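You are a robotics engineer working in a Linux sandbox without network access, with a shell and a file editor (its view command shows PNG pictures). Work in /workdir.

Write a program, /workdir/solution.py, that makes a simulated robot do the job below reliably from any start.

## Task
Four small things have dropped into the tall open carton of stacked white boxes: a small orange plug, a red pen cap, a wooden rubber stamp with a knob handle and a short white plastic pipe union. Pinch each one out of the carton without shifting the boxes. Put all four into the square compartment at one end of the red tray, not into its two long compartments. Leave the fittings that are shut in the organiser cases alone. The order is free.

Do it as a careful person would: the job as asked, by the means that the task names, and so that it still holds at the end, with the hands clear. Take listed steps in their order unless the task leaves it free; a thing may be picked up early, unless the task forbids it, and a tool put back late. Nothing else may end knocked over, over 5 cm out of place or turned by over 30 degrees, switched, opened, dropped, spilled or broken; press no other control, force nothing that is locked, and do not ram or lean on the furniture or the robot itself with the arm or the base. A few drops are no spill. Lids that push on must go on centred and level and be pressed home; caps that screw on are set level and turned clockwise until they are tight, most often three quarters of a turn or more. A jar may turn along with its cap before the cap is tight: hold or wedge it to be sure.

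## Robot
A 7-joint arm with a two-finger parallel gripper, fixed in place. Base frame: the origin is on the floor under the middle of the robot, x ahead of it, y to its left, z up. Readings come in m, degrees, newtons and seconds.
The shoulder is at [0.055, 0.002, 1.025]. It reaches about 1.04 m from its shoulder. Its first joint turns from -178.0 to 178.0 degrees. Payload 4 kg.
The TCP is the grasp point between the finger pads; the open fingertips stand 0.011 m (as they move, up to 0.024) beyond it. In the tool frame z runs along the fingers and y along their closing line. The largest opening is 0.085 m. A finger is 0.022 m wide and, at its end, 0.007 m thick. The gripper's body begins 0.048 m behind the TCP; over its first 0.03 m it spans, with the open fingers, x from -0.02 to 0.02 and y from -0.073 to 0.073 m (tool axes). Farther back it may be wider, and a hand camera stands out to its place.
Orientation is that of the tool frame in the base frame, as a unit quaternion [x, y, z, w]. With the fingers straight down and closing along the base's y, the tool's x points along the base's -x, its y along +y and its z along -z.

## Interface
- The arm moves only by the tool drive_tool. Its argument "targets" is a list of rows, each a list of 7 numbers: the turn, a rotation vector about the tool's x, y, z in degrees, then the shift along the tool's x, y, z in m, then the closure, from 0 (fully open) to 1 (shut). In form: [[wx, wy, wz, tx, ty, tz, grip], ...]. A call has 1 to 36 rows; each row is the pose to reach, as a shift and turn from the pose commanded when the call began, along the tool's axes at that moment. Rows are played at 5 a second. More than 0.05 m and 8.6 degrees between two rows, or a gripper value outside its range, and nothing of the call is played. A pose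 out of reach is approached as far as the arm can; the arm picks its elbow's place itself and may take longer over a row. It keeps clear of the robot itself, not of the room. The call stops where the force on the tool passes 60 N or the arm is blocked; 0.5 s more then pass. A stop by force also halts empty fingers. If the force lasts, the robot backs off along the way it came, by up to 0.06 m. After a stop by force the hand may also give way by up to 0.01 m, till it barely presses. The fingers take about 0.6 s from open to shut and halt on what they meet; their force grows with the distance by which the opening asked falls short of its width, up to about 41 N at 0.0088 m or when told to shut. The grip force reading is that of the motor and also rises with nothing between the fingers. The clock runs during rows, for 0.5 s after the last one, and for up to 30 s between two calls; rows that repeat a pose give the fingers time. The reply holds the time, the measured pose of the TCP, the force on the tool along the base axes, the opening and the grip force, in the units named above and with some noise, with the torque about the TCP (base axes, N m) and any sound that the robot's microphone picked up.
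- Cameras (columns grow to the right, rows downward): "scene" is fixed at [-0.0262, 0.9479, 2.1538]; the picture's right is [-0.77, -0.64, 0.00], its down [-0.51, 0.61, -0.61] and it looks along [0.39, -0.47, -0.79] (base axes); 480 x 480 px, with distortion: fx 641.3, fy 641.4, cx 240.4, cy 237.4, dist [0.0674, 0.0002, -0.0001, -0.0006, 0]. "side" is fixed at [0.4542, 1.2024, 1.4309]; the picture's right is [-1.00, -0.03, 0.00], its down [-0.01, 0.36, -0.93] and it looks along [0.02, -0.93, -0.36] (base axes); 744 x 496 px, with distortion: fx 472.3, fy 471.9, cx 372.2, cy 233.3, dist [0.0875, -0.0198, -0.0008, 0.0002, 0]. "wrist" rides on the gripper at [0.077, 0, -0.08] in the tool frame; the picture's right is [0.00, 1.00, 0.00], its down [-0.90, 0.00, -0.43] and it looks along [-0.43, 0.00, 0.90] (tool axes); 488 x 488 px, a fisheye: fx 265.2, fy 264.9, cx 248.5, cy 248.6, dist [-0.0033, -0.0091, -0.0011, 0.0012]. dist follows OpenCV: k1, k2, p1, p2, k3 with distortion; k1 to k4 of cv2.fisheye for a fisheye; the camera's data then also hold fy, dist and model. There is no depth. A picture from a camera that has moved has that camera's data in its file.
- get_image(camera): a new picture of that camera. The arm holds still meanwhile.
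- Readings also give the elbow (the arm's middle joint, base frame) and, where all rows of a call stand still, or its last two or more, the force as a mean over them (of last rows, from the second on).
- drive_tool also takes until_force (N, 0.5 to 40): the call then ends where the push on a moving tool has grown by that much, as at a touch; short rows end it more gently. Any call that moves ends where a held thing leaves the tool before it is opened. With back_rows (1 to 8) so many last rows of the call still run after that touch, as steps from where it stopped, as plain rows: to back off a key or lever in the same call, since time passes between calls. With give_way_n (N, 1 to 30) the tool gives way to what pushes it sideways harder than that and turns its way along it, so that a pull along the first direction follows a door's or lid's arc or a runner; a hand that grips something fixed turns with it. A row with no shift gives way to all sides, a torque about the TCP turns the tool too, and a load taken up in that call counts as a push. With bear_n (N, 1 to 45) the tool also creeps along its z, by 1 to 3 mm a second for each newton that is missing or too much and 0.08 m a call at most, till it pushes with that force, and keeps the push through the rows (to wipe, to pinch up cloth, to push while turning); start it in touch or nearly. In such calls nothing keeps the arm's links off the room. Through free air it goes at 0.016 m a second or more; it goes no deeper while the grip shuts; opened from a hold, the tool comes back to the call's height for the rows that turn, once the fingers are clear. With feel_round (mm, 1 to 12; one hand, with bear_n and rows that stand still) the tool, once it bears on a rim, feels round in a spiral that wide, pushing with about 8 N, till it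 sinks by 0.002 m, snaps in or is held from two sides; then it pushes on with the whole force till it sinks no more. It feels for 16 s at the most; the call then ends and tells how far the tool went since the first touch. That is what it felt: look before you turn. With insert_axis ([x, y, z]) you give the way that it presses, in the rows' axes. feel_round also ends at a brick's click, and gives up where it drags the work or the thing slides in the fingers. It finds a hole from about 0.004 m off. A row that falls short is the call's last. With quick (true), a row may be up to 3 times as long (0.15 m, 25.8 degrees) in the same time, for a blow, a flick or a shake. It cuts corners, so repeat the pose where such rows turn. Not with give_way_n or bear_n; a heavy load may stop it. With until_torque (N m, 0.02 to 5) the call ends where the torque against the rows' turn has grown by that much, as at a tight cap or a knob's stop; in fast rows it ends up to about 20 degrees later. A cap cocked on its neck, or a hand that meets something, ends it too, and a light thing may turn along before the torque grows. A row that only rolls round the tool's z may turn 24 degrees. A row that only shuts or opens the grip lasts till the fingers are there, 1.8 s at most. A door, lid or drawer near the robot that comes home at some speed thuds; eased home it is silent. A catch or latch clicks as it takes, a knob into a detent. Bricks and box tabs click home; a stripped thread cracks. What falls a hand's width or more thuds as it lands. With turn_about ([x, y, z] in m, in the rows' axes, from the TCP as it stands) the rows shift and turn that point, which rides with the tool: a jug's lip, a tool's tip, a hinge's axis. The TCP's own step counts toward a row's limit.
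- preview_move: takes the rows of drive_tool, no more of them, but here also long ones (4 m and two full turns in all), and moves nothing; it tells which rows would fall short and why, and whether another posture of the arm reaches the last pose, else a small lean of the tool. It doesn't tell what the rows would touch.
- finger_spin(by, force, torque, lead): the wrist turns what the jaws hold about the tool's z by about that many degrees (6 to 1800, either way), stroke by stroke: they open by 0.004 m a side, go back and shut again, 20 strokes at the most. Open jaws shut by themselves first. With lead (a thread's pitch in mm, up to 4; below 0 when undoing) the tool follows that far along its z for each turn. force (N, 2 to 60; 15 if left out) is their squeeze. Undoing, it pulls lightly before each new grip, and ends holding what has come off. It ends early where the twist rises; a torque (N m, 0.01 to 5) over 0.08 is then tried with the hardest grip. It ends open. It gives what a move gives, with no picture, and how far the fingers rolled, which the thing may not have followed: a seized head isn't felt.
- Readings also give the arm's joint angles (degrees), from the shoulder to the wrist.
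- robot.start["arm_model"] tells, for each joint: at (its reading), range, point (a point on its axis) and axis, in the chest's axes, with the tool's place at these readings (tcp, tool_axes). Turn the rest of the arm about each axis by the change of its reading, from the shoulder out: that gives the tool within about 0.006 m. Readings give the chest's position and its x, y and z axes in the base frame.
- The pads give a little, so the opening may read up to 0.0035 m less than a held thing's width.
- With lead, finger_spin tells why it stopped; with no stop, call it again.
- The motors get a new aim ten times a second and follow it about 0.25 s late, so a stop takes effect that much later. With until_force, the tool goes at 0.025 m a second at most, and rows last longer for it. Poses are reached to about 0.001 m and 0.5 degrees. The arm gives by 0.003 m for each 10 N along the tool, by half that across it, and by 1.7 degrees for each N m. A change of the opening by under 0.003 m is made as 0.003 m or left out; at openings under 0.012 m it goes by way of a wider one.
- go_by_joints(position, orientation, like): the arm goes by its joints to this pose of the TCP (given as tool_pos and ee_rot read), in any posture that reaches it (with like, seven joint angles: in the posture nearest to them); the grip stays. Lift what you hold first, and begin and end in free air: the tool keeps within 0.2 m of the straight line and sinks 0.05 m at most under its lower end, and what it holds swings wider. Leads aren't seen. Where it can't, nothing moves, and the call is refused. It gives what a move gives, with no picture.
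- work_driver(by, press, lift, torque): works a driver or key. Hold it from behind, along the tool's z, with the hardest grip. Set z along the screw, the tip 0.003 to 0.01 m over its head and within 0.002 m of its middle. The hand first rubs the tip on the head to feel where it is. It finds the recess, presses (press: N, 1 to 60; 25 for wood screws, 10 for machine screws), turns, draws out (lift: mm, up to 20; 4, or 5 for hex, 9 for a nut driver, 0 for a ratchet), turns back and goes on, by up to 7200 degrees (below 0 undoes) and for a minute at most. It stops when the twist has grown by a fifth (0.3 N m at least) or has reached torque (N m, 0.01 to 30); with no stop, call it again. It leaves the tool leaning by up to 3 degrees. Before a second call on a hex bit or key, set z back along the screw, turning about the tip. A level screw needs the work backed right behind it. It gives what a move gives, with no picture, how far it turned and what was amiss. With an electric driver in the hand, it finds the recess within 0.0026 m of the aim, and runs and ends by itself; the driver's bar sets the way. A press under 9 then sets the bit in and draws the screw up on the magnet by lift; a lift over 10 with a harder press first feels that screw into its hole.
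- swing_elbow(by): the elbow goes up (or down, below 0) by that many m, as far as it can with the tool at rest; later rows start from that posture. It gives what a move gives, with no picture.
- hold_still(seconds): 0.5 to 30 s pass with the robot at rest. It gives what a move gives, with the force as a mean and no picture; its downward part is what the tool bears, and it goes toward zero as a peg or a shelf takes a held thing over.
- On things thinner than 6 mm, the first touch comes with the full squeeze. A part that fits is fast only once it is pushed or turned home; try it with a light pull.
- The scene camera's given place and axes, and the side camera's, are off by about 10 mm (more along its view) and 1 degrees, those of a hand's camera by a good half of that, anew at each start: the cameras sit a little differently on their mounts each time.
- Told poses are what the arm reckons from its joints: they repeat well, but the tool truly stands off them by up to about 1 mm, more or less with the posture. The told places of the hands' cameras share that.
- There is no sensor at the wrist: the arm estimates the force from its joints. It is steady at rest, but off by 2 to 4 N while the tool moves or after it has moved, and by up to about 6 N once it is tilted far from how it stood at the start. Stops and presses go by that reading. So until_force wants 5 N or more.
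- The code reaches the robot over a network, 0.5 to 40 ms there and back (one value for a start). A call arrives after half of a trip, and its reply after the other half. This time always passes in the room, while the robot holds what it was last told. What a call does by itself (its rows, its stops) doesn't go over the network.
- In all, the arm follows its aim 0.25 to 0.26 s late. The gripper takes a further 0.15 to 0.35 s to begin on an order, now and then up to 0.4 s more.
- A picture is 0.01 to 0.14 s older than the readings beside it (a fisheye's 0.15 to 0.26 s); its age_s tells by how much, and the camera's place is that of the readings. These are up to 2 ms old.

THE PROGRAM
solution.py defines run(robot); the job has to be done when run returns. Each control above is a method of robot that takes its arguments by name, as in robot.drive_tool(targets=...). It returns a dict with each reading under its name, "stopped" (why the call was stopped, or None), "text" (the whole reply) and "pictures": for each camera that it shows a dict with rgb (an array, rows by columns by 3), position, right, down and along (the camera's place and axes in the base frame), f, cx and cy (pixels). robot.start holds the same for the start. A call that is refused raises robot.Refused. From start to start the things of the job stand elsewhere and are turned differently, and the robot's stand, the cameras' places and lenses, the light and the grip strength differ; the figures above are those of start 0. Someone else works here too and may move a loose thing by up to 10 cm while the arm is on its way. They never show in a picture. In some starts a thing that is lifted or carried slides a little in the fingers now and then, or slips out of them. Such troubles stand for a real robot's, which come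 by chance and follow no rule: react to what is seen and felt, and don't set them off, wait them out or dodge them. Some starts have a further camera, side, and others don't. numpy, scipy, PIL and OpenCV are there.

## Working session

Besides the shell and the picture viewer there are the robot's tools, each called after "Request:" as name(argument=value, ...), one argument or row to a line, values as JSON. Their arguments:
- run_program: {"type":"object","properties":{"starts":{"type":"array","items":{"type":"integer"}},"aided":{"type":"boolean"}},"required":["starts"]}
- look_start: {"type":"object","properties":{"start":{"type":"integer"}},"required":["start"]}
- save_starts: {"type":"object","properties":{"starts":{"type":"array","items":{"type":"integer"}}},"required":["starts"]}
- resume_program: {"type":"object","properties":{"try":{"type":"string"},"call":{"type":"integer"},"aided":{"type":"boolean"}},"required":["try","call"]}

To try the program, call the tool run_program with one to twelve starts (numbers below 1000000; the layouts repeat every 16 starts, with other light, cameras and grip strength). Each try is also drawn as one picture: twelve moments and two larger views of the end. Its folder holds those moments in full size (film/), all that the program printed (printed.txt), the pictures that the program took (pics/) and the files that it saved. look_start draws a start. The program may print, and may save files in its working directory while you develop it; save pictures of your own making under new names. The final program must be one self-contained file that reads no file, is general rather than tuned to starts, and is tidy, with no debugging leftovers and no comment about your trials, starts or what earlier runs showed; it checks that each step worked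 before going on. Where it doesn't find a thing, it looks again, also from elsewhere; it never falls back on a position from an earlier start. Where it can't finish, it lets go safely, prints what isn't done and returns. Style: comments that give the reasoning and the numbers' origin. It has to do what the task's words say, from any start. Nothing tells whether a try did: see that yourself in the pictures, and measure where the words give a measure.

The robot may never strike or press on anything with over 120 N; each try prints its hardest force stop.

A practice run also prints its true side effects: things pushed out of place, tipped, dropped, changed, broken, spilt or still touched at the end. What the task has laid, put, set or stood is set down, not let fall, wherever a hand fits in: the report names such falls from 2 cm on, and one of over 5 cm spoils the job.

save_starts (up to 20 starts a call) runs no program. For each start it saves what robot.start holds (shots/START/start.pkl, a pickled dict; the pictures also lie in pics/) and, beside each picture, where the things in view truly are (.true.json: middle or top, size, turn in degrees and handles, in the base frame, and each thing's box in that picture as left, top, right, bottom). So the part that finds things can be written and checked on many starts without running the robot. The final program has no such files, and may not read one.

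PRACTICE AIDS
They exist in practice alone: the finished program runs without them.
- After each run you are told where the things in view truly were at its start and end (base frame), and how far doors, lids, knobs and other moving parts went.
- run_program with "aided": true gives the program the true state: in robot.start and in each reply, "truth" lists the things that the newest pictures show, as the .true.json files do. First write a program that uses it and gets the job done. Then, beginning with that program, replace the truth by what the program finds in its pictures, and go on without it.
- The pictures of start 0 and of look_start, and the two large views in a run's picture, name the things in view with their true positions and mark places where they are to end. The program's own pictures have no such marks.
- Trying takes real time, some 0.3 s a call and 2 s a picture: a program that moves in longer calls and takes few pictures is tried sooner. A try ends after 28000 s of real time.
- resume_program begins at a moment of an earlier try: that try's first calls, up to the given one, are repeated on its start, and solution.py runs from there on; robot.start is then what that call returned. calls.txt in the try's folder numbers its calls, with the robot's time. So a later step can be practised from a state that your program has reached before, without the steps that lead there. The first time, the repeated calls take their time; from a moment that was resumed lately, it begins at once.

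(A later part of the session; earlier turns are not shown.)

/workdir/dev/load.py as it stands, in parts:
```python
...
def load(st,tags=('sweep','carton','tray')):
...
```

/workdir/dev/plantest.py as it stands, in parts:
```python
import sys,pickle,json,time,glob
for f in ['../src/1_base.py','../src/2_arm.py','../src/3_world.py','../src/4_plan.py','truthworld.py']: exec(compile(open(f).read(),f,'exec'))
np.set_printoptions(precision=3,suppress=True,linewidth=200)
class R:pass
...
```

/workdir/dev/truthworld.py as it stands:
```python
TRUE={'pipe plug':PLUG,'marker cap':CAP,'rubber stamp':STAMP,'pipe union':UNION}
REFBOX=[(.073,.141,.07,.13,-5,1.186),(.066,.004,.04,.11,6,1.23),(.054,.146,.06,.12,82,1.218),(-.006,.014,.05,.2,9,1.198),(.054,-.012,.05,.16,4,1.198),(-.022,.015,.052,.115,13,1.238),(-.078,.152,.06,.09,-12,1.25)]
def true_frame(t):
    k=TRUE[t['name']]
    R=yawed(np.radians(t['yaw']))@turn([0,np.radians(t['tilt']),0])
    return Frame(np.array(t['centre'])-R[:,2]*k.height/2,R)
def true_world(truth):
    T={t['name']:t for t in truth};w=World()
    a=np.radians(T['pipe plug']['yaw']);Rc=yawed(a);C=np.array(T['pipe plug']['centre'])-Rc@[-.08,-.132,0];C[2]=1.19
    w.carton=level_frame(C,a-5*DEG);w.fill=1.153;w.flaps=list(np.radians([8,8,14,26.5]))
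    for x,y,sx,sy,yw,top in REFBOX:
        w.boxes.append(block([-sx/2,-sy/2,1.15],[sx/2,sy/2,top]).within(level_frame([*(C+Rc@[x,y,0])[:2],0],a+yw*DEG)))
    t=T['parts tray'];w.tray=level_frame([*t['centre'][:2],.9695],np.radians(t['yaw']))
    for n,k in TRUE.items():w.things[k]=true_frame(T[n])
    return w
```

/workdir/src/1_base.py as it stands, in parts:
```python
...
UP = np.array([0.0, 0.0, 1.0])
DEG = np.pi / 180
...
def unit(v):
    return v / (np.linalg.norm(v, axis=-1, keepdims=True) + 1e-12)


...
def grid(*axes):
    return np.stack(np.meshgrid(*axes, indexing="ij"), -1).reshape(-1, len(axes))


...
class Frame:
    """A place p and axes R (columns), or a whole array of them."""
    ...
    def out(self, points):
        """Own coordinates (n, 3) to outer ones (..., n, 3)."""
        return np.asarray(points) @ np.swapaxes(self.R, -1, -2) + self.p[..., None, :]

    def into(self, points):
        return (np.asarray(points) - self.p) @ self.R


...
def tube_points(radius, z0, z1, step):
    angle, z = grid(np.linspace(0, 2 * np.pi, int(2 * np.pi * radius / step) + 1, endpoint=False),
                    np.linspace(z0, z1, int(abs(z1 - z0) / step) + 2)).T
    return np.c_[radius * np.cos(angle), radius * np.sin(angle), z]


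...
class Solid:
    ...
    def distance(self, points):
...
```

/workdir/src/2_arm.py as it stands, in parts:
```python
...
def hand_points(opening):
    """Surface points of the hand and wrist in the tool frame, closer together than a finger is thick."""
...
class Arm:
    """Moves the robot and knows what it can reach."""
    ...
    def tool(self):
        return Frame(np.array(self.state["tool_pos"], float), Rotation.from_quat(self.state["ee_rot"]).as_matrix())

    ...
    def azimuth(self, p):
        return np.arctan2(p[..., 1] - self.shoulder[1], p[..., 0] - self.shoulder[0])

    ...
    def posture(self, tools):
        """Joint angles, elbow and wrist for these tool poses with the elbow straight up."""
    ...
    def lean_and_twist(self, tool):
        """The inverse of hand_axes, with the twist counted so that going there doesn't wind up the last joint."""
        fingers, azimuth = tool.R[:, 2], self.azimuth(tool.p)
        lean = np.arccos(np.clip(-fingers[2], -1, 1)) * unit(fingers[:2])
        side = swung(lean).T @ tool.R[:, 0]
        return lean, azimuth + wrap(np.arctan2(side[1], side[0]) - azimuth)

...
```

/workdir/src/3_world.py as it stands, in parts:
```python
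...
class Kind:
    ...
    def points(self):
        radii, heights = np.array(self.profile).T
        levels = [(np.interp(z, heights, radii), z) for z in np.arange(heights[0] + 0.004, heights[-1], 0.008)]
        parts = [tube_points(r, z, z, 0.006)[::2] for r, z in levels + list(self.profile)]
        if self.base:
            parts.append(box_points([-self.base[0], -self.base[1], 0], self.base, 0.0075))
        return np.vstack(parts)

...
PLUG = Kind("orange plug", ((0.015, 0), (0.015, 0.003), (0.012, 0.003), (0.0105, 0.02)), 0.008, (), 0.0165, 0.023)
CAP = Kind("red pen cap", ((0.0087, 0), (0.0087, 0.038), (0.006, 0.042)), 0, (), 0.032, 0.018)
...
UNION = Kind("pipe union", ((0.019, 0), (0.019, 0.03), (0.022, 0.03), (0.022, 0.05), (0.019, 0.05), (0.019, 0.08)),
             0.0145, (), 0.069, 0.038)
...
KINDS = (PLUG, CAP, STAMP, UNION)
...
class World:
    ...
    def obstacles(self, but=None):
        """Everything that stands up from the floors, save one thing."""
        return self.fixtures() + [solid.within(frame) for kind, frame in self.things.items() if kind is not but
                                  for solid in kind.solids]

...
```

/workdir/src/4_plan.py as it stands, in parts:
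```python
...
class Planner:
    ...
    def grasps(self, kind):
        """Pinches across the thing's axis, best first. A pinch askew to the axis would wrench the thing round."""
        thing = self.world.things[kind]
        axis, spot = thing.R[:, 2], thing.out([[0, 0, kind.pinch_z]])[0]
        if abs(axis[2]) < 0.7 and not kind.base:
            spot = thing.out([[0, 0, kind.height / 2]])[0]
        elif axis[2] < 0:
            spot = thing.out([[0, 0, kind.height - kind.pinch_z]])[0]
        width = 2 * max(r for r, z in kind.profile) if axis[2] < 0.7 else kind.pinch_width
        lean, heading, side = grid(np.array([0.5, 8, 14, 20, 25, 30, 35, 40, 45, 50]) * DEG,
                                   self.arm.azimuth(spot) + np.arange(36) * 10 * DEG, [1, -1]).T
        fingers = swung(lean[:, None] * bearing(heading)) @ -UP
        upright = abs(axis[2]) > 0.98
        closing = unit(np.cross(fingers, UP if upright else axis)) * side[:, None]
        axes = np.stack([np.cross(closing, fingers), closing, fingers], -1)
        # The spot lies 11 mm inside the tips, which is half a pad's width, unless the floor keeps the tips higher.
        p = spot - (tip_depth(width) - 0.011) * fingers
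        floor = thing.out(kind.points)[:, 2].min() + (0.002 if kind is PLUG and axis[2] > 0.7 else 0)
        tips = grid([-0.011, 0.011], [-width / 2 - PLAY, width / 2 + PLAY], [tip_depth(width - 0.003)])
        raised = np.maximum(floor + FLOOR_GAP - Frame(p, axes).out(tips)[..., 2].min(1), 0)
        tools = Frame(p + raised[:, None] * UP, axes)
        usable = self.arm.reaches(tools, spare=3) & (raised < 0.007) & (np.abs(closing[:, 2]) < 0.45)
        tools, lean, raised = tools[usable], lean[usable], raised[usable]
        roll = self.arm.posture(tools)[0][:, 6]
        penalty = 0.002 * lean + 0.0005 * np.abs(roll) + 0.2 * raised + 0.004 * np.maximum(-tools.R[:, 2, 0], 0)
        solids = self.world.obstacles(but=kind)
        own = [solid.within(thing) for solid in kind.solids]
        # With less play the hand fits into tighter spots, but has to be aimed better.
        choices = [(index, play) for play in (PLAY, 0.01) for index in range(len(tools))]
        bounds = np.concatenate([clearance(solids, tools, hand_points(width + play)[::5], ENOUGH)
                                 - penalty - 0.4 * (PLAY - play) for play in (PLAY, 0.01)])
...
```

View /workdir/start0/pics/000_scene.png

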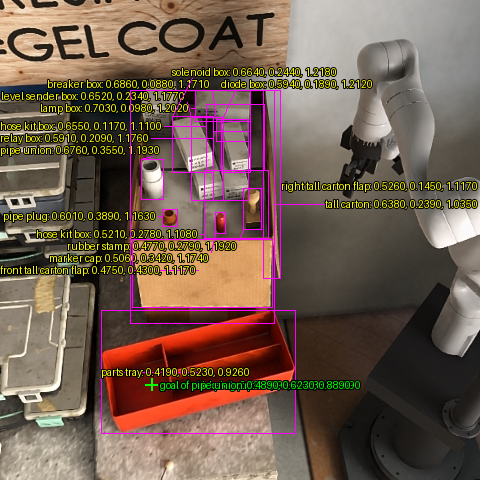

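```bash
cd /workdir; cat dev/cam.py dev/load.py dev/ba1.py dev/edges.py; sed -n 1,30p dev/sweep.py; cat solution.py
```

```text
import numpy as np, cv2
from kin import *
class View:
    def __init__(s,p):
        s.rgb=p['rgb'];s.fish=p.get('model')=='fisheye'
        s.R0=Rot.from_matrix(np.column_stack([p['right'],p['down'],p['along']])).as_matrix();s.p0=np.array(p['position'],float)
        s.f=np.array([p['f'],p.get('fy',p['f'])]);s.c=np.array([p['cx'],p['cy']]);s.k=np.array(p.get('dist',np.zeros(5)),float)
        s.K=np.array([[s.f[0],0,s.c[0]],[0,s.f[1],s.c[1]],[0,0,1]]);s.correct(np.zeros(6))
    def correct(s,d):
        s.R=s.R0@rot(d[:3]);s.p=s.p0+s.R0@d[3:]
    def proj_cam(s,Y):
        r=np.hypot(Y[...,0],Y[...,1])+1e-9
        if s.fish:
            t=np.arctan2(r,Y[...,2]);t2=t*t;k=s.k
            g=t*(1+t2*(k[0]+t2*(k[1]+t2*(k[2]+t2*k[3]))))/r
            return Y[...,:2]*g[...,None]*s.f+s.c
        x=Y[...,:2]/Y[...,2:];r2=(x*x).sum(-1,keepdims=True);k=s.k
        return x*(1+k[0]*r2+k[1]*r2*r2)*s.f+s.c
    def project(s,X): return s.proj_cam((np.asarray(X)-s.p)@s.R)
    def rays_cam(s,u):
        u=np.asarray(u,float).reshape(-1,1,2)
        x=(cv2.fisheye.undistortPoints(u,s.K,s.k[:4]) if s.fish else cv2.undistortPoints(u,s.K,s.k))[:,0]
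        r=np.c_[x,np.ones(len(x))];return r/np.linalg.norm(r,axis=1)[:,None]
    def rays(s,u): return s.rays_cam(u)@s.R.T
def tri(Vs,us):
    A=np.zeros((3,3));b=np.zeros(3)
    for v,u in zip(Vs,us):
        r=v.rays(u)[0];M=np.eye(3)-np.outer(r,r);A+=M;b+=M@v.p
    return np.linalg.solve(A,b)
import pickle
from cam import *
np.set_printoptions(precision=4,suppress=True,linewidth=200)
def load(st,tags=('sweep','carton','tray')):
    D=pickle.load(open(f'../runs/003_start{st}/log.pkl','rb'));x=np.load(f'd{st}.npy');V=[]
    for r in D['log']:
        if r['tag'].split()[0] in tags and 'wrist' in r['pictures']:
            v=View(r['pictures']['wrist']);v.correct(x);v.tag=r['tag'];v.truth=r['truth'];v.state=r['state'];V.append(v)
    T={}
    for r in D['log']:
        for t in r['truth']:T[(t['name'],round(t['centre'][0],1),round(t['centre'][1],1)) if 'hose' in t['name'] else t['name']]=t
    return D,V,T
import pickle,sys,time,itertools
from cam import *
from scipy.optimize import least_squares
np.set_printoptions(precision=4,suppress=True,linewidth=200)
for st in (0,3,5,6,9,10):
    D=pickle.load(open(f'../runs/003_start{st}/log.pkl','rb'));L=[r for r in D['log'] if r['tag'] in('sweep','carton','tray')]
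    V=[View(r['pictures']['wrist']) for r in L]
    mt=np.array([Rot.from_quat(r['state']['ee_rot']).as_matrix().T@(v.p0-r['state']['tool_pos']) for r,v in zip(L,V)]);print(st,'mount',mt.mean(0),mt.std(0))
    sift=cv2.SIFT_create(1200,contrastThreshold=.015)
    m=np.zeros((488,488),np.uint8);cv2.circle(m,(248,248),275,255,-1)
    cv2.fillPoly(m,[np.array([[0,340],[100,270],[185,270],[185,390],[315,390],[315,270],[400,270],[488,340],[488,488],[0,488]])],0)
    F=[]
    for v in V:
        k,d=sift.detectAndCompute(cv2.cvtColor(v.rgb,cv2.COLOR_RGB2GRAY),m);F.append((v.rays_cam(np.array([x.pt for x in k])-float(sys.argv[1])),d))
    I,J,A,B=[],[],[],[]
    for i,j in itertools.combinations(range(len(V)),2):
        mm=[a for a,b in cv2.BFMatcher().knnMatch(F[i][1],F[j][1],k=2) if a.distance<.7*b.distance]
        for a in mm: I.append(i);J.append(j);A.append(F[i][0][a.queryIdx]);B.append(F[j][0][a.trainIdx])
    I,J,A,B=map(np.array,(I,J,A,B))
    def res(x,pv=False):
        for n,v in enumerate(V): v.correct(x[:6]+(x[6+6*n:12+6*n] if pv else 0))
        R=np.array([v.R for v in V]);P=np.array([v.p for v in V])
        a=np.einsum('nij,nj->ni',R[I],A);b=np.einsum('nij,nj->ni',R[J],B);t=P[J]-P[I]
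        na=np.cross(t,a);nb=np.cross(t,b)
        e=(na*b).sum(1)/np.sqrt((na*na).sum(1)+(nb*nb).sum(1))*265
        return np.r_[e,x[6:]/np.tile([.001]*3+[.0005]*3,len(V))*.3] if pv else e
    x=np.zeros(6)
    for fs in (2,.3):
        x=least_squares(res,x,loss='cauchy',f_scale=fs,x_scale=.01).x
    print(len(I),np.degrees(x[:3]),x[3:]*1000,np.median(abs(res(x))))
    T={t['name']:t for t in D['start']['truth']};P=np.array(T['pipe plug']['centre'])
    def check():
        out=[];W=[]
        for v in V[5:14]:
            hsv=cv2.cvtColor(v.rgb,cv2.COLOR_RGB2HSV);u=v.project(P)
            if not(0<u[0]<487 and 0<u[1]<487 and m[int(u[1]),int(u[0])]):continue
            mk=(hsv[...,1]>130).astype(np.uint8);n,lab,s,ce=cv2.connectedComponentsWithStats(cv2.morphologyEx(mk,cv2.MORPH_CLOSE,np.ones((9,9))))
            dd=np.linalg.norm(ce-u,axis=1)
            if dd.min()<6:out.append(ce[np.argmin(dd)]);W.append(v)
        if len(W)>1:X=tri(W,out);print('  plug',len(W),1000*(X-P))
    check()
    y=least_squares(res,np.r_[x,np.zeros(6*len(V))],loss='cauchy',f_scale=.3,x_scale=.01,args=(True,)).x
    print('  pv',np.degrees(y[:3]),y[3:6]*1000,np.median(abs(res(y,True))),np.degrees(y[6:].reshape(-1,6)[:,:3]).std(0),1000*y[6:].reshape(-1,6)[:,3:].std(0));check()
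    np.save(f'd{st}.npy',x);np.save(f'dpv{st}.npy',y)
import sys,time
from load import *
from sweep import handmask
from scipy import ndimage as ni
def edge_field(v,mask,sig=.8):
    g=np.log(cv2.GaussianBlur(v.rgb.astype(np.float32),(0,0),1.0)+20)
    gx=cv2.Sobel(g,-1,1,0)/8;gy=cv2.Sobel(g,-1,0,1)/8
    l=lambda a:a.mean(2)
    gx,gy=l(gx),l(gy);mag=np.hypot(gx,gy)
    noise=np.percentile(mag[mask>0],25)
    e=cv2.Canny((gx*2e4).astype(np.int16),(gy*2e4).astype(np.int16),2e4*noise*1.5,2e4*noise*3,L2gradient=True)>0
    e&=mask>0
    y,x=np.nonzero(e);n=np.c_[gx[e],gy[e]]/mag[e][:,None];u=np.c_[x,y].astype(np.float32)
    a,b=[ni.map_coordinates(mag,(u+s*n)[:,::-1].T,order=1) for s in(-1,1)]
    u=u+n*np.clip((a-b)/(2*(a+b-2*mag[e])-1e-9),-.6,.6)[:,None]
    N=np.cross(v.rays(u),v.rays(u+n[:,::-1]*[1,-1]));ph=2*np.arctan2(N[:,0],-N[:,1])
    idx=np.zeros(e.shape,int);idx[e]=np.arange(len(u))
    iy,ix=ni.distance_transform_edt(~e,return_indices=True)[1];near=idx[iy,ix]
    S=2;near=np.repeat(np.repeat(near,S,0),S,1);yy,xx=(np.indices(near.shape)+.5)/S-.5
    dx,dy=xx-u[near,0],yy-u[near,1];d=dx*n[near,0]+dy*n[near,1];t=dx*n[near,1]-dy*n[near,0]
    m=np.exp(-d*d/(2*sig*sig)-t*t/8)
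    return np.dstack([m*np.cos(ph)[near],m*np.sin(ph)[near],cv2.resize(mask,None,fx=S,fy=S)/255]).astype(np.float32),noise
def vol(V,F,C,Rc,xs,ys,zs):
    X,Y=np.meshgrid(xs,ys);base=(np.dstack([X,Y,0*X])@Rc.T+[C[0],C[1],0]).astype(np.float32)
    out=np.zeros((len(zs),)+X.shape,np.float32);ang=out.copy()
    for k,z in enumerate(zs):
        s=0
        for v,f in zip(V,F):
            u=v.project(base[::4,::4]+np.float32([0,0,z])).astype(np.float32)*2+.5
            u=cv2.warpAffine(u,np.float32([[4,0,0],[0,4,0]]),X.shape[::-1],borderMode=cv2.BORDER_REPLICATE)
            s=s+cv2.remap(f,u,None,cv2.INTER_LINEAR)
        out[k]=np.hypot(s[...,0],s[...,1])/(np.maximum(s[...,2],3)+1.5);ang[k]=np.arctan2(s[...,1],s[...,0])/2
    return out,ang
if __name__=='__main__':
  out=[]
  for st in (0,3,5,6,9,10):
    D,V,T=load(st);m,hi,sd=handmask(V)
    m[(cv2.dilate(((sd<.45*np.median(sd))&(hi<np.median(hi)*.75)).astype(np.uint8),np.ones((9,9)))>0)&(np.arange(488)[:,None]>260)]=0
    t=time.time();h=.001;xs=np.arange(-.17,.17,h);ys=np.arange(-.24,.24,h);zs=np.arange(1.13,1.28,.0015)
    V=[v for v in V if v.tag=='carton' or v.tag=='sweep' and len(sys.argv)>2];F=[edge_field(v,m) for v in V];print(F[0][1])
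    c,ang=vol(V,[f[0] for f in F],D['C'],D['Rc'],xs,ys,zs)
    ok=(c>float(sys.argv[1]))&(c>=ni.maximum_filter1d(c,7,axis=0))
    lab,n=ni.label(ok,np.ones((3,3,3)));keep=np.zeros(n+1,bool)
    for i,s in enumerate(ni.find_objects(lab)):keep[i+1]=np.hypot(s[1].stop-s[1].start,s[2].stop-s[2].start)*h>.014
    ok=keep[lab];H=np.where(ok,zs[:,None,None],0).max(0);print(time.time()-t)
    im=cv2.applyColorMap(np.clip((H-1.13)/.15*255,0,255).astype(np.uint8),cv2.COLORMAP_TURBO);im[H==0]=0;im=cv2.resize(im,None,fx=1.4,fy=1.4,interpolation=cv2.INTER_NEAREST)
    out.append(im)
  cv2.imwrite('w.png',np.vstack([np.hstack(out[:3]),np.hstack(out[3:])]))
import sys,time
from load import *
def handmask(V):
    g=np.array([cv2.GaussianBlur(v.rgb.max(2),(0,0),1.5) for v in V]).astype(np.float32)
    m=np.zeros((488,488),np.uint8);cv2.circle(m,(248,248),268,255,-1)
    hi=np.percentile(g,85,axis=0);sd=g.std(0)
    return m,hi,sd
def sweep(V,mask,C,Rc,xs,ys,zs):
    X,Y=np.meshgrid(xs,ys);base=(np.dstack([X,Y,0*X])@Rc.T+[C[0],C[1],0]).astype(np.float32)
    ims=[]
    for v in V:
        g=np.log(cv2.GaussianBlur(v.rgb.astype(np.float32),(0,0),.8)+12)
        l=g.mean(2);ims.append(np.dstack([l,g[...,0]-g[...,2],(mask>0).astype(np.float32)]))
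    cost=np.zeros((len(zs),)+X.shape,np.float32)
    for k,z in enumerate(zs):
        F=[];W=[]
        for v,im in zip(V,ims):
            u=v.project(base+np.float32([0,0,z])).astype(np.float32)
            s=cv2.remap(im,u,None,cv2.INTER_LINEAR);w=(s[...,2]>.99).astype(np.float32)
            l=s[...,0];hp=l-cv2.GaussianBlur(l*w,(0,0),3)/(cv2.GaussianBlur(w,(0,0),3)+1e-6)
            e=np.sqrt(cv2.GaussianBlur(hp*hp*w,(0,0),2)+.006**2)
            F.append(hp*w/e);W.append(w)
        F=np.array(F);W=np.array(W);n=W.sum(0)
        s=F.sum(0);pair=(s*s-(F*F).sum(0))/np.maximum(n*(n-1),6)
        cost[k]=-cv2.GaussianBlur(pair,(0,0),1.2)
    return cost
def sgm(c,p1,p2):
    tot=np.zeros_like(c)
    for ax in (1,2):
        for sg in (1,-1):
import numpy as np, cv2
from scipy.spatial.transform import Rotation as Rot
def rot(v): return cv2.Rodrigues(np.asarray(v,float))[0]
def rotvec(R): return Rot.from_matrix(R).as_rotvec()
def hand_axes(az,tilt,roll=0.):
    a,t=np.radians([az,tilt])
    z=np.array([np.cos(a)*np.sin(t),np.sin(a)*np.sin(t),-np.cos(t)])
    x=np.array([np.cos(a)*np.cos(t),np.sin(a)*np.cos(t),np.sin(t)])
    return np.column_stack([x,np.cross(z,x),z])@rot([0,0,np.radians(roll)])
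class Kin:
    def __init__(s,start):
        m=start['arm_model'];o=np.array(start['chest position'])
        s.at=np.array(m['at']);s.rng=np.array(m['range']);s.pt=np.array(m['point'])+o
        s.ax=np.array(m['axis']);s.ax/=np.linalg.norm(s.ax,axis=1)[:,None]
        s.tcp=np.array(m['tcp'])+o;s.R0=np.array(m['tool_axes']).T
    def fk(s,q):
        R=np.eye(3);t=np.zeros(3);P=[];A=[]
        for i in range(7):
            P.append(R@s.pt[i]+t);A.append(R@s.ax[i])
            r=rot(s.ax[i]*np.radians(q[i]-s.at[i]))
            t=t+R@(s.pt[i]-r@s.pt[i]);R=R@r
        return R@s.tcp+t,R@s.R0,np.array(P),np.array(A)
    def ik(s,p,R,q=None):
        if q is None: q=np.array([np.degrees(np.arctan2(p[1],p[0]-.055)),30,0,60,0,70,0.])
        q=np.array(q,float)
        for _ in range(100):
            pp,RR,P,A=s.fk(q)
            e=np.r_[p-pp,.3*rotvec(R@RR.T)]
            if np.abs(e).max()<2e-4: return q
            J=np.vstack([np.cross(A,pp-P).T,.3*A.T]);J[:,2]*=.1
            d=J.T@np.linalg.solve(J@J.T+1e-4*np.eye(6),e);d[2]*=.1
            d=np.degrees(d);d*=min(1,15/np.abs(d).max())
            q=np.clip(q+d,s.rng[:,0]+2,s.rng[:,1]-2)
        return None
import pickle
def run(robot):
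    k=Kin(robot.start);S={'r':robot.start};log=[]
    def pose(): return np.array(S['r']['tool_pos']),Rot.from_quat(S['r']['ee_rot']).as_matrix()
    def move(p,R,g=0,settle=3):
        p0,R0=pose();d=R0.T@(p-p0);w=np.degrees(rotvec(R0.T@R))
        n=int(max(np.linalg.norm(d)/.035,np.linalg.norm(w)/7))+1
        rows=[[*(w*i/n),*(d*i/n),g] for i in list(range(1,n+1))+[n]*settle]
        S['r']=robot.drive_tool(targets=[[float(x) for x in r] for r in rows])
        p1,R1=pose();print('move err',np.round(p1-p,4),np.round(np.degrees(rotvec(R.T@R1)),2),S['r']['joint angles'],S['r']['stopped'],S['r']['time_s'],S['r']['wrist_force'])
    def snap(tag,cams=('wrist',)):
        for c in cams:
            r=robot.get_image(camera=c);r['tag']=tag;r['state']={a:b for a,b in S['r'].items() if a not in('pictures','truth')};log.append(r)
    T={t['name']:t for t in robot.start['truth']}
    fixed=[x for x in ('scene','side') if x in robot.start['pictures']]
    a=np.radians(T['pipe plug']['yaw']);Rc=rot([0,0,a]);C=np.array(T['pipe plug']['centre'])-Rc@[-.08,-.132,0];C[2]=1.188
    Rc=rot([0,0,a-np.radians(5)])
    t=T['parts tray'];Tc=np.array(t['centre']);Rt=rot([0,0,np.radians(t['yaw'])])
    azof=lambda c:np.degrees(np.arctan2(c[1],c[0]-.06))
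    pol=lambda az,r,z:np.array([.06+r*np.cos(np.radians(az)),r*np.sin(np.radians(az)),z])
    p,R=pose();p[2]=1.24;move(p,R,settle=0)
    az=azof(p);q7=S['r']['joint angles'][6]
    move(pol(az,.34,1.35),hand_axes(az,35,90*(1 if q7<0 else -1)),settle=0)
    at=azof(Tc);p=pol(at,.36,1.38);R=hand_axes(at,42);q=k.ik(p,R);print(q)
    S['r']=robot.go_by_joints(position=p.tolist(),orientation=Rot.from_matrix(R).as_quat().tolist(),like=q.tolist());print(S['r']['joint angles'],S['r']['time_s'])
    for da,r,roll in ((0,.36,0),(25,.34,40),(50,.32,0),(-25,.34,-40),(-50,.32,0)):
        move(pol(at+da,r,1.38),hand_axes(at+da,42,roll));snap('sweep')
    snap('fixed',fixed)
    def view(cam,da,tilt,roll,tag):
        for tl in range(tilt,80,4):
            R=hand_axes(azof(cam)+da,tl,roll);p=cam-R@np.array([.077,0,-.08]);q=k.ik(p,R)
            if q is not None and q[3]>20 and q[5]<110:break
        print(tag,np.round(p,3),tl)
        move(p,R);snap(tag)
    for x,y,z,da,roll in ((.16,-.19,.27,0,0),(.18,-.06,.27,-25,0),(.14,.06,.27,20,0),(.04,.04,.26,0,25),(.05,-.07,.26,25,0),(-.05,.02,.25,0,-20),(-.06,-.09,.25,-10,20),(-.04,-.2,.26,15,0),(.06,-.18,.26,-25,-20)):
        view(C+Rc@[x,y,z],da,36,roll,'carton')
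    for x,y,da,roll in ((-.12,.03,0,20),(0,-.05,20,0),(.1,.04,-10,-20)):
        c=Tc+Rt@[x,y,0];c[2]=1.42;c[:2]-=.06*c[:2]/np.linalg.norm(c[:2]);view(c,da,30,roll,'tray')
    # low side views for the things' profiles
    for n,z in (('marker cap',1.345),('pipe plug',1.345),('rubber stamp',1.38)):
        c=np.array(T[n]['centre']);az=azof(c);r=np.hypot(c[0]-.06,c[1])
        move(pol(az,r-.19,1.33),hand_axes(az,60),settle=0)
        move(pol(az,r-.19,z-.07),hand_axes(az,80));snap('side '+n)
        move(pol(az,r-.19,1.33),hand_axes(az,60),settle=0)
    p=pol(at,.4,1.33)
    for roll in (0,45,90,135,-45,-90,-135):
        move(p,hand_axes(at,45,roll));snap('hand',fixed)
    R=hand_axes(at,45,0)
    for g in (0,.3,.55,.8,1):
        move(p,R,g,settle=7);snap('grip')
    pickle.dump(dict(log=log,C=C,Rc=Rc,start=robot.start),open('log.pkl','wb'))
```

```bash
cd /workdir; python - <<'E'
import re
s=open('src/3_world.py').read()
s=s.replace("""        parts = [tube_points(r, z, z, 0.006)[::2] for r, z in levels + list(self.profile)]
""","""        foot = [(r, heights[0]) for r in np.arange(0.002, radii[0] - 0.003, 0.007)]
        parts = [tube_points(r, z, z, 0.006)[::2] for r, z in foot + levels + list(self.profile)]
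""")
open('src/3_world.py','w').write(s)
E
cd dev; time python plantest.py 0 1 2 3 4 5 6 7 8 9 10 11 12 13 14 15
```

```text
0  plug g (20, 0, 9.0) lift 20.0 p (20, -43, 7.7) [ 0.136 -0.021] True [1.26, 1.26, 1.03] 1.8 0.0
0 n cap g (8, 0, 9.0) lift 20.0 p (8, -3, 9.0) [ 0.101 -0.001] True [1.26, 1.26, 1.04] 0.7 0.0
0 stamp g (14, -30, 9.0) lift 16.9 p (14, 41, 6.8) [0.106 0.029] True [1.3, 1.3, 1.07] 0.5 0.1
0 union g (35, 0, 9.0) lift 6.3 p (35, -68, 1.2) [ 0.106 -0.041] True [1.3, 1.3, 1.07] 0.5 0.0
1  plug g (25, 0, 9.0) lift 20.0 p (25, 123, 6.7) [ 0.141 -0.026] True [1.26, 1.26, 1.03] 1.6 0.1
1 n cap g (14, 0, 9.0) lift 17.1 p (14, -3, 9.0) [ 0.091 -0.001] True [1.26, 1.26, 1.04] 1.1 0.0
1 stamp g (14, -40, 9.0) lift 17.5 p (14, -6, 9.0) [0.126 0.024] True [1.3, 1.3, 1.07] 2.0 0.0
1 union g (35, 10, 9.0) lift 13.2 p (35, 77, 3.6) [ 0.106 -0.041] True [1.3, 1.3, 1.07] 0.5 0.1
2  plug g (20, 0, 9.0) lift 20.0 p (20, 28, 8.6) [0.131 0.024] True [1.26, 1.26, 1.03] 1.6 0.0
2 n cap g (8, 0, 9.0) lift 13.8 p (8, -10, 8.4) [ 0.101 -0.001] True [1.26, 1.26, 1.04] 0.4 0.0
2 stamp g (8, -10, 9.0) lift 8.4 p (8, -19, 8.4) [ 0.126 -0.026] True [1.3, 1.3, 1.07] 0.6 0.0
2 union g (35, 30, 9.0) lift 6.7 p (35, 53, 4.2) [0.096 0.039] True [1.31, 1.31, 1.07] 0.2 0.0
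3  plug g (25, 0, 9.0) lift 20.0 p (25, 123, 6.7) [ 0.141 -0.026] True [1.26, 1.26, 1.03] 1.6 0.1
3 n cap g (14, 0, 9.0) lift 17.1 p (14, -3, 9.0) [ 0.091 -0.001] True [1.26, 1.26, 1.04] 1.1 0.0
3 stamp g (14, -40, 9.0) lift 17.5 p (14, -6, 9.0) [0.126 0.024] True [1.3, 1.3, 1.07] 2.1 0.0
3 pipe union no clear grasp and set-down for the pipe union
4  plug g (30, 0, 9.0) lift 20.0 p (30, 104, 2.0) [ 0.141 -0.036] True [1.26, 1.26, 1.03] 1.4 0.1
4 n cap g (14, 0, 9.0) lift 11.5 p (14, -1, 9.0) [ 0.096 -0.006] True [1.26, 1.26, 1.04] 0.7 0.0
4 stamp g (14, -40, 9.0) lift 8.6 p (14, -11, 8.2) [0.141 0.024] True [1.3, 1.3, 1.07] 1.9 0.0
4 union g (40, 10, 9.0) lift 1.9 p (40, 56, 1.4) [ 0.106 -0.041] True [1.3, 1.3, 1.07] 0.3 0.1
5  plug g (20, 0, 9.0) lift 20.0 p (20, -3, 8.5) [0.136 0.019] True [1.26, 1.26, 1.03] 2.1 0.0
5 n cap g (14, 0, 9.0) lift 20.0 p (14, 114, 9.0) [0.096 0.009] True [1.26, 1.26, 1.04] 1.3 0.0
5 stamp g (20, 0, 9.0) lift 14.9 p (20, -64, 9.0) [ 0.136 -0.021] True [1.3, 1.3, 1.07] 1.4 0.0
5 union g (30, 0, 9.0) lift 0.6 p (30, 27, 1.4) [0.106 0.039] True [1.3, 1.3, 1.07] 0.8 0.0
6  plug g (20, 0, 9.0) lift 20.0 p (20, 9, 5.1) [ 0.086 -0.001] True [1.26, 1.26, 1.03] 2.5 0.0
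6 n cap g (14, 0, 9.0) lift 14.6 p (14, 128, 8.9) [ 0.126 -0.026] True [1.26, 1.26, 1.04] 1.4 0.1
6 stamp g (25, 0, 9.0) lift 3.3 p (25, -118, 8.6) [0.131 0.014] True [1.3, 1.3, 1.07] 3.3 0.0
6 union g (35, 10, 9.0) lift 4.2 p (35, -63, -1.9) [ 0.096 -0.036] True [1.3, 1.3, 1.07] 0.7 0.0
7  plug g (20, 0, 9.0) lift 20.0 p (20, -9, 8.1) [0.131 0.024] True [1.26, 1.26, 1.03] 2.1 0.0
7 n cap g (14, 0, 9.0) lift 20.0 p (14, 109, 9.0) [0.096 0.004] True [1.26, 1.26, 1.04] 1.7 0.0
7 stamp g (25, -10, 9.0) lift 16.4 p (25, -70, 9.0) [ 0.131 -0.021] True [1.3, 1.3, 1.07] 1.8 0.0
7 union g (35, 0, 9.0) lift 1.5 p (35, 31, 0.0) [0.101 0.039] True [1.3, 1.3, 1.07] 0.8 0.1
8  plug g (25, 0, 9.0) lift 20.0 p (25, 105, 8.6) [ 0.141 -0.021] True [1.26, 1.26, 1.03] 2.9 0.1
8 n cap g (20, 0, 9.0) lift 13.6 p (20, -2, 9.0) [ 0.101 -0.016] True [1.26, 1.26, 1.04] 1.5 0.0
8 stamp g (8, 0, 9.0) lift 17.5 p (8, -13, 7.9) [0.111 0.024] True [1.3, 1.3, 1.07] 2.0 0.0
8 union g (30, 0, 9.0) lift 1.9 p (30, -30, -0.1) [0.151 0.029] True [1.3, 1.3, 1.07] 0.8 0.1
9  plug g (20, 0, 9.0) lift 20.0 p (20, 121, 9.0) [ 0.136 -0.021] True [1.26, 1.26, 1.03] 2.5 0.1
9 n cap g (14, 0, 9.0) lift 19.3 p (14, -7, 9.0) [ 0.091 -0.006] True [1.26, 1.26, 1.04] 1.1 0.0
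9 stamp g (8, 0, 9.0) lift 0.3 p (8, -25, 9.0) [0.131 0.024] True [1.3, 1.3, 1.07] 1.9 0.0
9 union g (35, 20, 2.4) lift 6.8 p (35, 77, 2.3) [ 0.106 -0.041] True [1.31, 1.31, 1.07] 0.5 0.1
10  plug g (25, 0, 9.0) lift 20.0 p (25, 115, 8.6) [ 0.141 -0.021] True [1.26, 1.26, 1.03] 2.2 0.1
10 n cap g (14, 0, 9.0) lift 18.8 p (14, -1, 8.9) [ 0.096 -0.011] True [1.26, 1.26, 1.04] 1.2 0.0
10 stamp g (8, 0, 9.0) lift 17.3 p (8, -3, 8.1) [0.111 0.024] True [1.3, 1.3, 1.07] 1.6 0.0
10 union g (35, 10, 9.0) lift 9.4 p (35, 77, 2.5) [ 0.111 -0.041] True [1.3, 1.3, 1.07] 0.4 0.0
11  plug g (25, 0, 9.0) lift 20.0 p (25, 0, 7.7) [0.136 0.029] True [1.26, 1.26, 1.03] 1.0 0.0
11 n cap g (14, 20, 9.0) lift 11.0 p (14, -40, 9.0) [0.106 0.004] True [1.26, 1.26, 1.04] 0.2 0.0
11 stamp g (20, 20, 9.0) lift 20.0 p (20, -50, 7.6) [ 0.141 -0.026] True [1.3, 1.3, 1.07, 1.07] 1.4 0.1
11 union g (35, 0, 9.0) lift 7.2 p (35, 22, 4.0) [0.096 0.039] True [1.3, 1.3, 1.07] 0.3 0.0
12  plug g (25, 0, 9.0) lift 20.0 p (25, 128, 8.5) [ 0.141 -0.021] True [1.26, 1.26, 1.03] 1.7 0.1
12 n cap g (14, 0, 9.0) lift 17.6 p (14, 10, 9.0) [ 0.096 -0.011] True [1.26, 1.26, 1.04] 1.2 0.0
12 stamp g (8, 0, 9.0) lift 17.3 p (8, 8, 7.8) [0.111 0.024] True [1.3, 1.3, 1.07] 1.3 0.0
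12 union g (35, 10, 9.0) lift 6.8 p (35, 80, 2.2) [ 0.111 -0.041] True [1.3, 1.3, 1.07] 0.4 0.1
13  plug g (25, 0, 9.0) lift 20.0 p (25, -35, 8.6) [ 0.141 -0.021] True [1.26, 1.26, 1.03] 1.2 0.0
13 n cap g (14, 0, 9.0) lift 16.9 p (14, -5, 9.0) [ 0.106 -0.006] True [1.26, 1.26, 1.04] 0.3 0.0
13 stamp g (25, 0, 9.0) lift 12.8 p (25, 1, 4.7) [0.151 0.029] True [1.3, 1.3, 1.07] 0.4 0.0
13 union g (35, 0, 9.0) lift 4.5 p (35, 47, 5.4) [0.096 0.029] True [1.3, 1.3, 1.07] 0.5 0.0
14  plug g (25, 0, 9.0) lift 20.0 p (25, 120, 8.6) [ 0.141 -0.021] True [1.26, 1.26, 1.03] 2.7 0.1
14 n cap g (14, 0, 9.0) lift 17.8 p (14, -6, 8.9) [ 0.091 -0.006] True [1.26, 1.26, 1.04] 1.5 0.0
14 stamp g (8, 0, 9.0) lift 17.5 p (8, 41, 9.0) [0.131 0.024] True [1.3, 1.3, 1.07] 2.0 0.0
14 union g (30, 0, 9.0) lift 3.5 p (30, 62, 3.6) [ 0.106 -0.041] True [1.3, 1.3, 1.07] 0.8 0.1
15  plug g (30, 0, 9.0) lift 20.0 p (30, 104, 2.0) [ 0.141 -0.036] True [1.26, 1.26, 1.03] 1.4 0.1
15 n cap g (14, 0, 9.0) lift 18.8 p (14, -1, 9.0) [ 0.096 -0.006] True [1.26, 1.26, 1.04] 1.0 0.0
15 stamp g (14, 10, 9.0) lift 18.3 p (14, -23, 9.0) [0.141 0.024] True [1.3, 1.3, 1.07] 1.9 0.0
15 union g (40, 0, 9.0) lift 6.9 p (40, 50, 1.5) [ 0.106 -0.041] True [1.3, 1.3, 1.07] 0.8 0.1
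real	1m24.427s
user	2m14.308s
sys	0m9.535s
```

```bash
cd /workdir; sed -i 's/\[side\] \* (abs(up\[2\]) < 0.7)/[side] * int(abs(up[2]) < 0.7)/' src/4_plan.py; cd dev; (python plantest.py 0123 0 1 3 4 6 7 8 15 > a.txt 2>&1 & python plantest.py 0132 0 1 3 4 6 7 8 15 > b.txt 2>&1; wait); cat a.txt b.txt
```

```text
 0 | plug    20/0/9.0    20/39/6.5 1 |  cap    14/0/9.0   14/-17/4.8 1 | tamp    8/10/9.0     8/-4/3.8 1 | nion    35/0/9.0    35/-4/7.3 1 5s
 1 | plug    25/0/9.0   25/129/7.4 1 |  cap    14/0/9.0    14/-8/8.8 1 | tamp    14/0/9.0    14/69/9.0 1 | nion   35/10/9.0    35/71/5.6 1 8s
 3 | plug    25/0/9.0   25/129/7.4 1 |  cap    14/0/9.0    14/-8/8.8 1 | tamp    14/0/9.0    14/80/9.0 1 | nion   45/30/1.5    45/30/3.3 1 7s
 4 | plug  30/150/9.0   30/153/1.7 1 |  cap    14/0/9.0   14/142/9.0 1 | tamp  14/-30/9.0   14/-79/6.7 1 | nion   40/10/9.0    40/41/5.2 1 8s
 6 | plug    20/0/9.0     20/5/2.6 1 |  cap     8/0/9.0     8/26/9.0 1 | tamp     8/0/9.0    8/101/9.0 1 | nion   35/10/9.0   35/-73/8.6 1 11s
 7 | plug    14/0/9.0   14/-59/5.4 1 |  cap    14/0/9.0   14/124/8.9 1 | tamp  25/-10/9.0  25/-104/6.1 1 | nion    35/0/9.0    35/31/9.0 1 6s
 8 | plug    14/0/9.0   14/-26/4.9 1 |  cap     8/0/9.0    8/-28/9.0 1 | tamp     8/0/9.0   8/-129/9.0 1 | nion    30/0/9.0    30/47/8.6 1 8s
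15 | plug  30/150/9.0   30/153/1.7 1 |  cap    14/0/9.0   14/142/9.0 1 | tamp    14/0/9.0  14/-117/7.0 1 | nion    40/0/9.0    40/28/4.7 1 9s
 0 | plug    20/0/9.0    20/39/6.5 1 |  cap    14/0/9.0   14/-17/4.8 1 | nion    35/0/9.0    35/-4/7.3 1 | tamp    8/10/9.0     8/-4/3.8 1 6s
 1 | plug  30/140/9.0   30/162/2.5 1 |  cap    14/0/9.0   14/-19/7.2 1 | nion   35/10/9.0  35/-114/5.8 1 | tamp    14/0/9.0    14/54/9.0 1 10s
 3 | plug    25/0/9.0    25/39/0.5 1 |  cap    20/0/9.0   20/-17/5.0 1 | nion   45/30/1.5   45/109/2.4 1 | tamp    14/0/9.0    14/80/9.0 1 11s
 4 | plug  30/150/9.0   30/163/0.4 1 |  cap    14/0/9.0   14/142/9.0 1 | nion   40/10/9.0   40/-94/6.2 1 | tamp  14/-10/9.0   14/105/6.4 1 7s
 6 | plug    20/0/9.0     20/5/2.6 1 |  cap     8/0/9.0     8/26/9.0 1 | nion   35/10/9.0   35/-73/8.6 1 | tamp     8/0/9.0    8/101/9.0 1 11s
 7 | plug    14/0/9.0    14/94/6.6 1 |  cap    14/0/9.0    14/33/6.5 1 | nion    35/0/9.0   35/-45/7.2 1 | tamp    25/0/9.0   25/-87/6.4 1 6s
 8 | plug    14/0/9.0   14/-66/7.2 1 |  cap     8/0/9.0   8/-123/6.9 1 | nion    30/0/9.0   30/130/6.6 1 | tamp     8/0/9.0     8/25/9.0 1 7s
15 | plug  30/150/9.0   30/153/1.7 1 |  cap    14/0/9.0   14/-93/5.3 1 | nion    40/0/9.0    40/47/4.3 1 | tamp    14/0/9.0   14/132/7.2 1 9s
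```

```bash
cd /workdir; python - <<'E'
s=open('src/4_plan.py').read()
s=s.replace('''            ups = [UP] + [-UP] * (kind is not CAP) + [side] * int(abs(up[2]) < 0.7)
''','''            ups = [UP] + [-UP] * (kind is not CAP) + [side] * int(abs(up[2]) < 0.7)
        if kind is PLUG:
            # It tips over only at 60 degrees, so it may land 15 degrees askew, which lets the hand stand straighter.
            ups.append(UP - np.tan(15 * DEG) * np.append(unit(self.held.R[2, :2]), 0))
''')
s=s.replace('''+ 0.3 * (np.abs(things.R[:, 2, 2]) < 0.7)''','''+ 0.3 * (np.abs(things.R[:, 2, 2]) < 0.99)''')
s=s.replace("# A lying thing may roll, so standing is preferred;","# A lying thing may roll, so standing straight is preferred;")
open('src/4_plan.py','w').write(s)
E
cd dev; cat > t.py <<'E'
import sys;sys.argv=['','0123'];exec(open('plantest.py').read())
r=R();r.start=pickle.load(open(f'../shots/3/start.pkl','rb'));arm=Arm(r)
w=true_world([t for f in glob.glob(f'../shots/3/pics/*.true.json') for t in json.load(open(f))['things']]);pl=Planner(arm,w)
for k in KINDS[:3]:del w.things[k]
print(w.carton.into(w.things[UNION].p),w.carton.into(arm.shoulder))
for g in itertools.islice(pl.grasps(UNION),6):
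    h=hand_points(g.opening);P=g.tool.out(h);S=w.obstacles(UNION);d=np.array([s.distance(P) for s in S]);i,j=np.unravel_index(d.argmin(),d.shape)
    print(np.degrees(arm.lean_and_twist(g.tool)[0]),g.room,g.opening,d.min(),h[j],S[i].half,w.carton.into(S[i].frame.p),arm.posture(g.tool)[0]/DEG)
print(r.start['arm_model']['range'])
E
python t.py; python plantest.py 0123 4 6 15
```

```text
[-0.1    0.019 -0.034] [ 0.605 -0.288 -0.165]
[31.002 32.617] 0.0014759526 0.048 0.0014759375556597197 [-0.019  0.025 -0.025] [0.026 0.058 0.044] [-0.023  0.013  0.004] [  5.234  45.051   0.     20.486 -28.341  78.97   37.668]
[[-175.0, 175.0], [-126.0, 126.0], [-175.0, 175.0], [2.0, 145.0], [-175.0, 175.0], [-117.0, 117.0], [-175.0, 175.0]]
 4 | plug    30/0/9.0   15/-17/6.5 1 |  cap    14/0/9.0   14/142/9.0 1 | tamp    14/0/9.0   14/-69/7.0 1 | nion   40/10/9.0    40/41/5.2 1 8s
 6 | plug    25/0/9.0    10/34/9.0 1 |  cap     8/0/9.0     8/15/7.7 1 | tamp     8/0/9.0     8/91/7.3 1 | nion   35/10/9.0   35/-63/7.2 1 11s
15 | plug    30/0/9.0   15/111/7.7 1 |  cap    14/0/9.0   14/-16/8.7 1 | tamp    14/0/9.0    14/57/7.1 1 | nion    40/0/9.0   40/-98/7.1 1 8s
```

```bash
cd /workdir; python - <<'E'
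s=open('src/4_plan.py').read()
s=s.replace('''        lean, heading, side = grid(np.array([0.5, 8, 14, 20, 25, 30, 35, 40, 45, 50]) * DEG,
                                   self.arm.azimuth(spot) + np.arange(36) * 10 * DEG, [1, -1]).T
''','''        # A long straight wall may also be taken nearer to its top, where that clears something.
        lean, heading, side, higher = grid(np.r_[0.5, 7, 13:53:3] * DEG, self.arm.azimuth(spot) + np.arange(36) * 10 * DEG,
                                           [1, -1], [0, 0.005, 0.01] if kind is UNION and axis[2] > 0.9 else [0]).T
''')
s=s.replace('''        tools = Frame(p + raised[:, None] * UP, axes)
''','''        tools = Frame(p + (raised + higher)[:, None] * UP, axes)
''')
s=s.replace("tools, lean, raised = tools[usable], lean[usable], raised[usable]","tools, lean, raised = tools[usable], lean[usable], (raised + higher)[usable]")
s=s.replace("+ 25 * raised","+ 50 * raised")
open('src/4_plan.py','w').write(s)
E
cd dev; (python plantest.py 0123 0 1 2 3 4 5 6 7 > a.txt 2>&1 & python plantest.py 0123 8 9 10 11 12 13 14 15 > b.txt 2>&1; wait); cat a.txt b.txt
```

```text
 0 | plug    19/0/9.0   19/-39/7.9 1 |  cap    13/0/9.0    13/31/5.3 1 | tamp  13/-20/9.0   13/-30/5.1 1 | nion    31/0/9.0     31/3/7.6 1 5s
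 1 | plug    28/0/9.0     13/1/7.3 1 |  cap    13/0/9.0     13/1/9.0 1 | tamp    13/0/9.0    13/63/7.3 1 | nion   37/20/9.0   37/-93/8.6 1 11s
 2 | plug    16/0/9.0    16/46/3.3 1 |  cap     7/0/9.0    7/-20/7.2 1 | tamp  13/-10/9.0   13/-66/6.4 1 | nion   34/30/9.0   34/-14/5.6 1 5s
 3 | plug    25/0/9.0   10/-18/7.3 1 |  cap    13/0/9.0    13/48/5.6 1 | tamp    13/0/9.0   13/-16/7.9 1 | nion    40/0/7.5   40/-85/8.6 1 12s
 4 | plug    28/0/9.0    13/-8/7.4 1 |  cap    13/0/9.0   13/142/8.9 1 | tamp    13/0/9.0   13/-69/7.0 1 | nion   40/10/9.0    40/41/4.3 1 10s
 5 | plug     7/0/9.0    8/-30/6.3 1 |  cap    13/0/9.0   13/-35/9.0 1 | tamp    22/0/9.0  22/-107/6.1 1 | nion    28/0/9.0    28/19/9.0 1 10s
 6 | plug    28/0/9.0   13/-15/7.2 1 |  cap    13/0/9.0   13/135/8.8 1 | tamp    13/0/9.0    13/91/7.3 1 | nion    34/0/8.9   34/-93/7.8 1 13s
 7 | plug    13/0/9.0   13/-30/5.5 1 |  cap    13/0/9.0   13/124/9.0 1 | tamp    25/0/9.0   25/-94/8.1 1 | nion    34/0/9.0    34/31/9.0 1 9s
 8 | plug    13/0/9.0   13/-66/7.0 1 |  cap     7/0/9.0   7/-123/6.9 1 | tamp     7/0/9.0     7/36/7.9 1 | nion    28/0/9.0   28/129/6.7 1 10s
 9 | plug    16/0/9.0   16/126/7.9 1 |  cap     7/0/9.0    7/-20/9.0 1 | tamp     7/0/9.0    7/-81/9.0 1 | nion   37/20/9.0    37/85/5.4 1 8s
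10 | plug    28/0/9.0   13/-46/7.2 1 |  cap    13/0/9.0   13/132/9.0 1 | tamp    13/0/9.0    13/45/7.7 1 | nion   34/10/9.0  34/-125/7.8 1 12s
11 | plug    22/0/9.0    7/-25/5.8 1 |  cap   16/30/9.0   16/-43/9.0 1 | tamp  13/-40/9.0   13/-25/3.8 1 | nion    37/0/9.0    37/23/6.2 1 9s
12 | plug    19/0/9.0     4/-9/7.0 1 |  cap     7/0/9.0     7/-1/9.0 1 | tamp     7/0/9.0     7/61/7.3 1 | nion    34/0/9.0  34/-107/8.5 1 9s
13 | plug    22/0/9.0   22/-39/7.6 1 |  cap    13/0/9.0     13/0/9.0 1 | tamp    19/0/9.0    19/20/5.0 1 | nion    34/0/9.0   34/-50/2.6 1 3s
14 | plug    13/0/9.0    2/-13/7.5 1 |  cap     7/0/9.0    7/-11/9.0 1 | tamp     7/0/9.0     7/68/8.3 1 | nion    28/0/9.0    28/55/9.0 1 12s
15 | plug    28/0/9.0   13/-17/7.1 1 |  cap    13/0/9.0   13/142/9.0 1 | tamp    13/0/9.0    13/58/9.0 1 | nion    37/0/9.0   37/-98/6.1 1 12s
```

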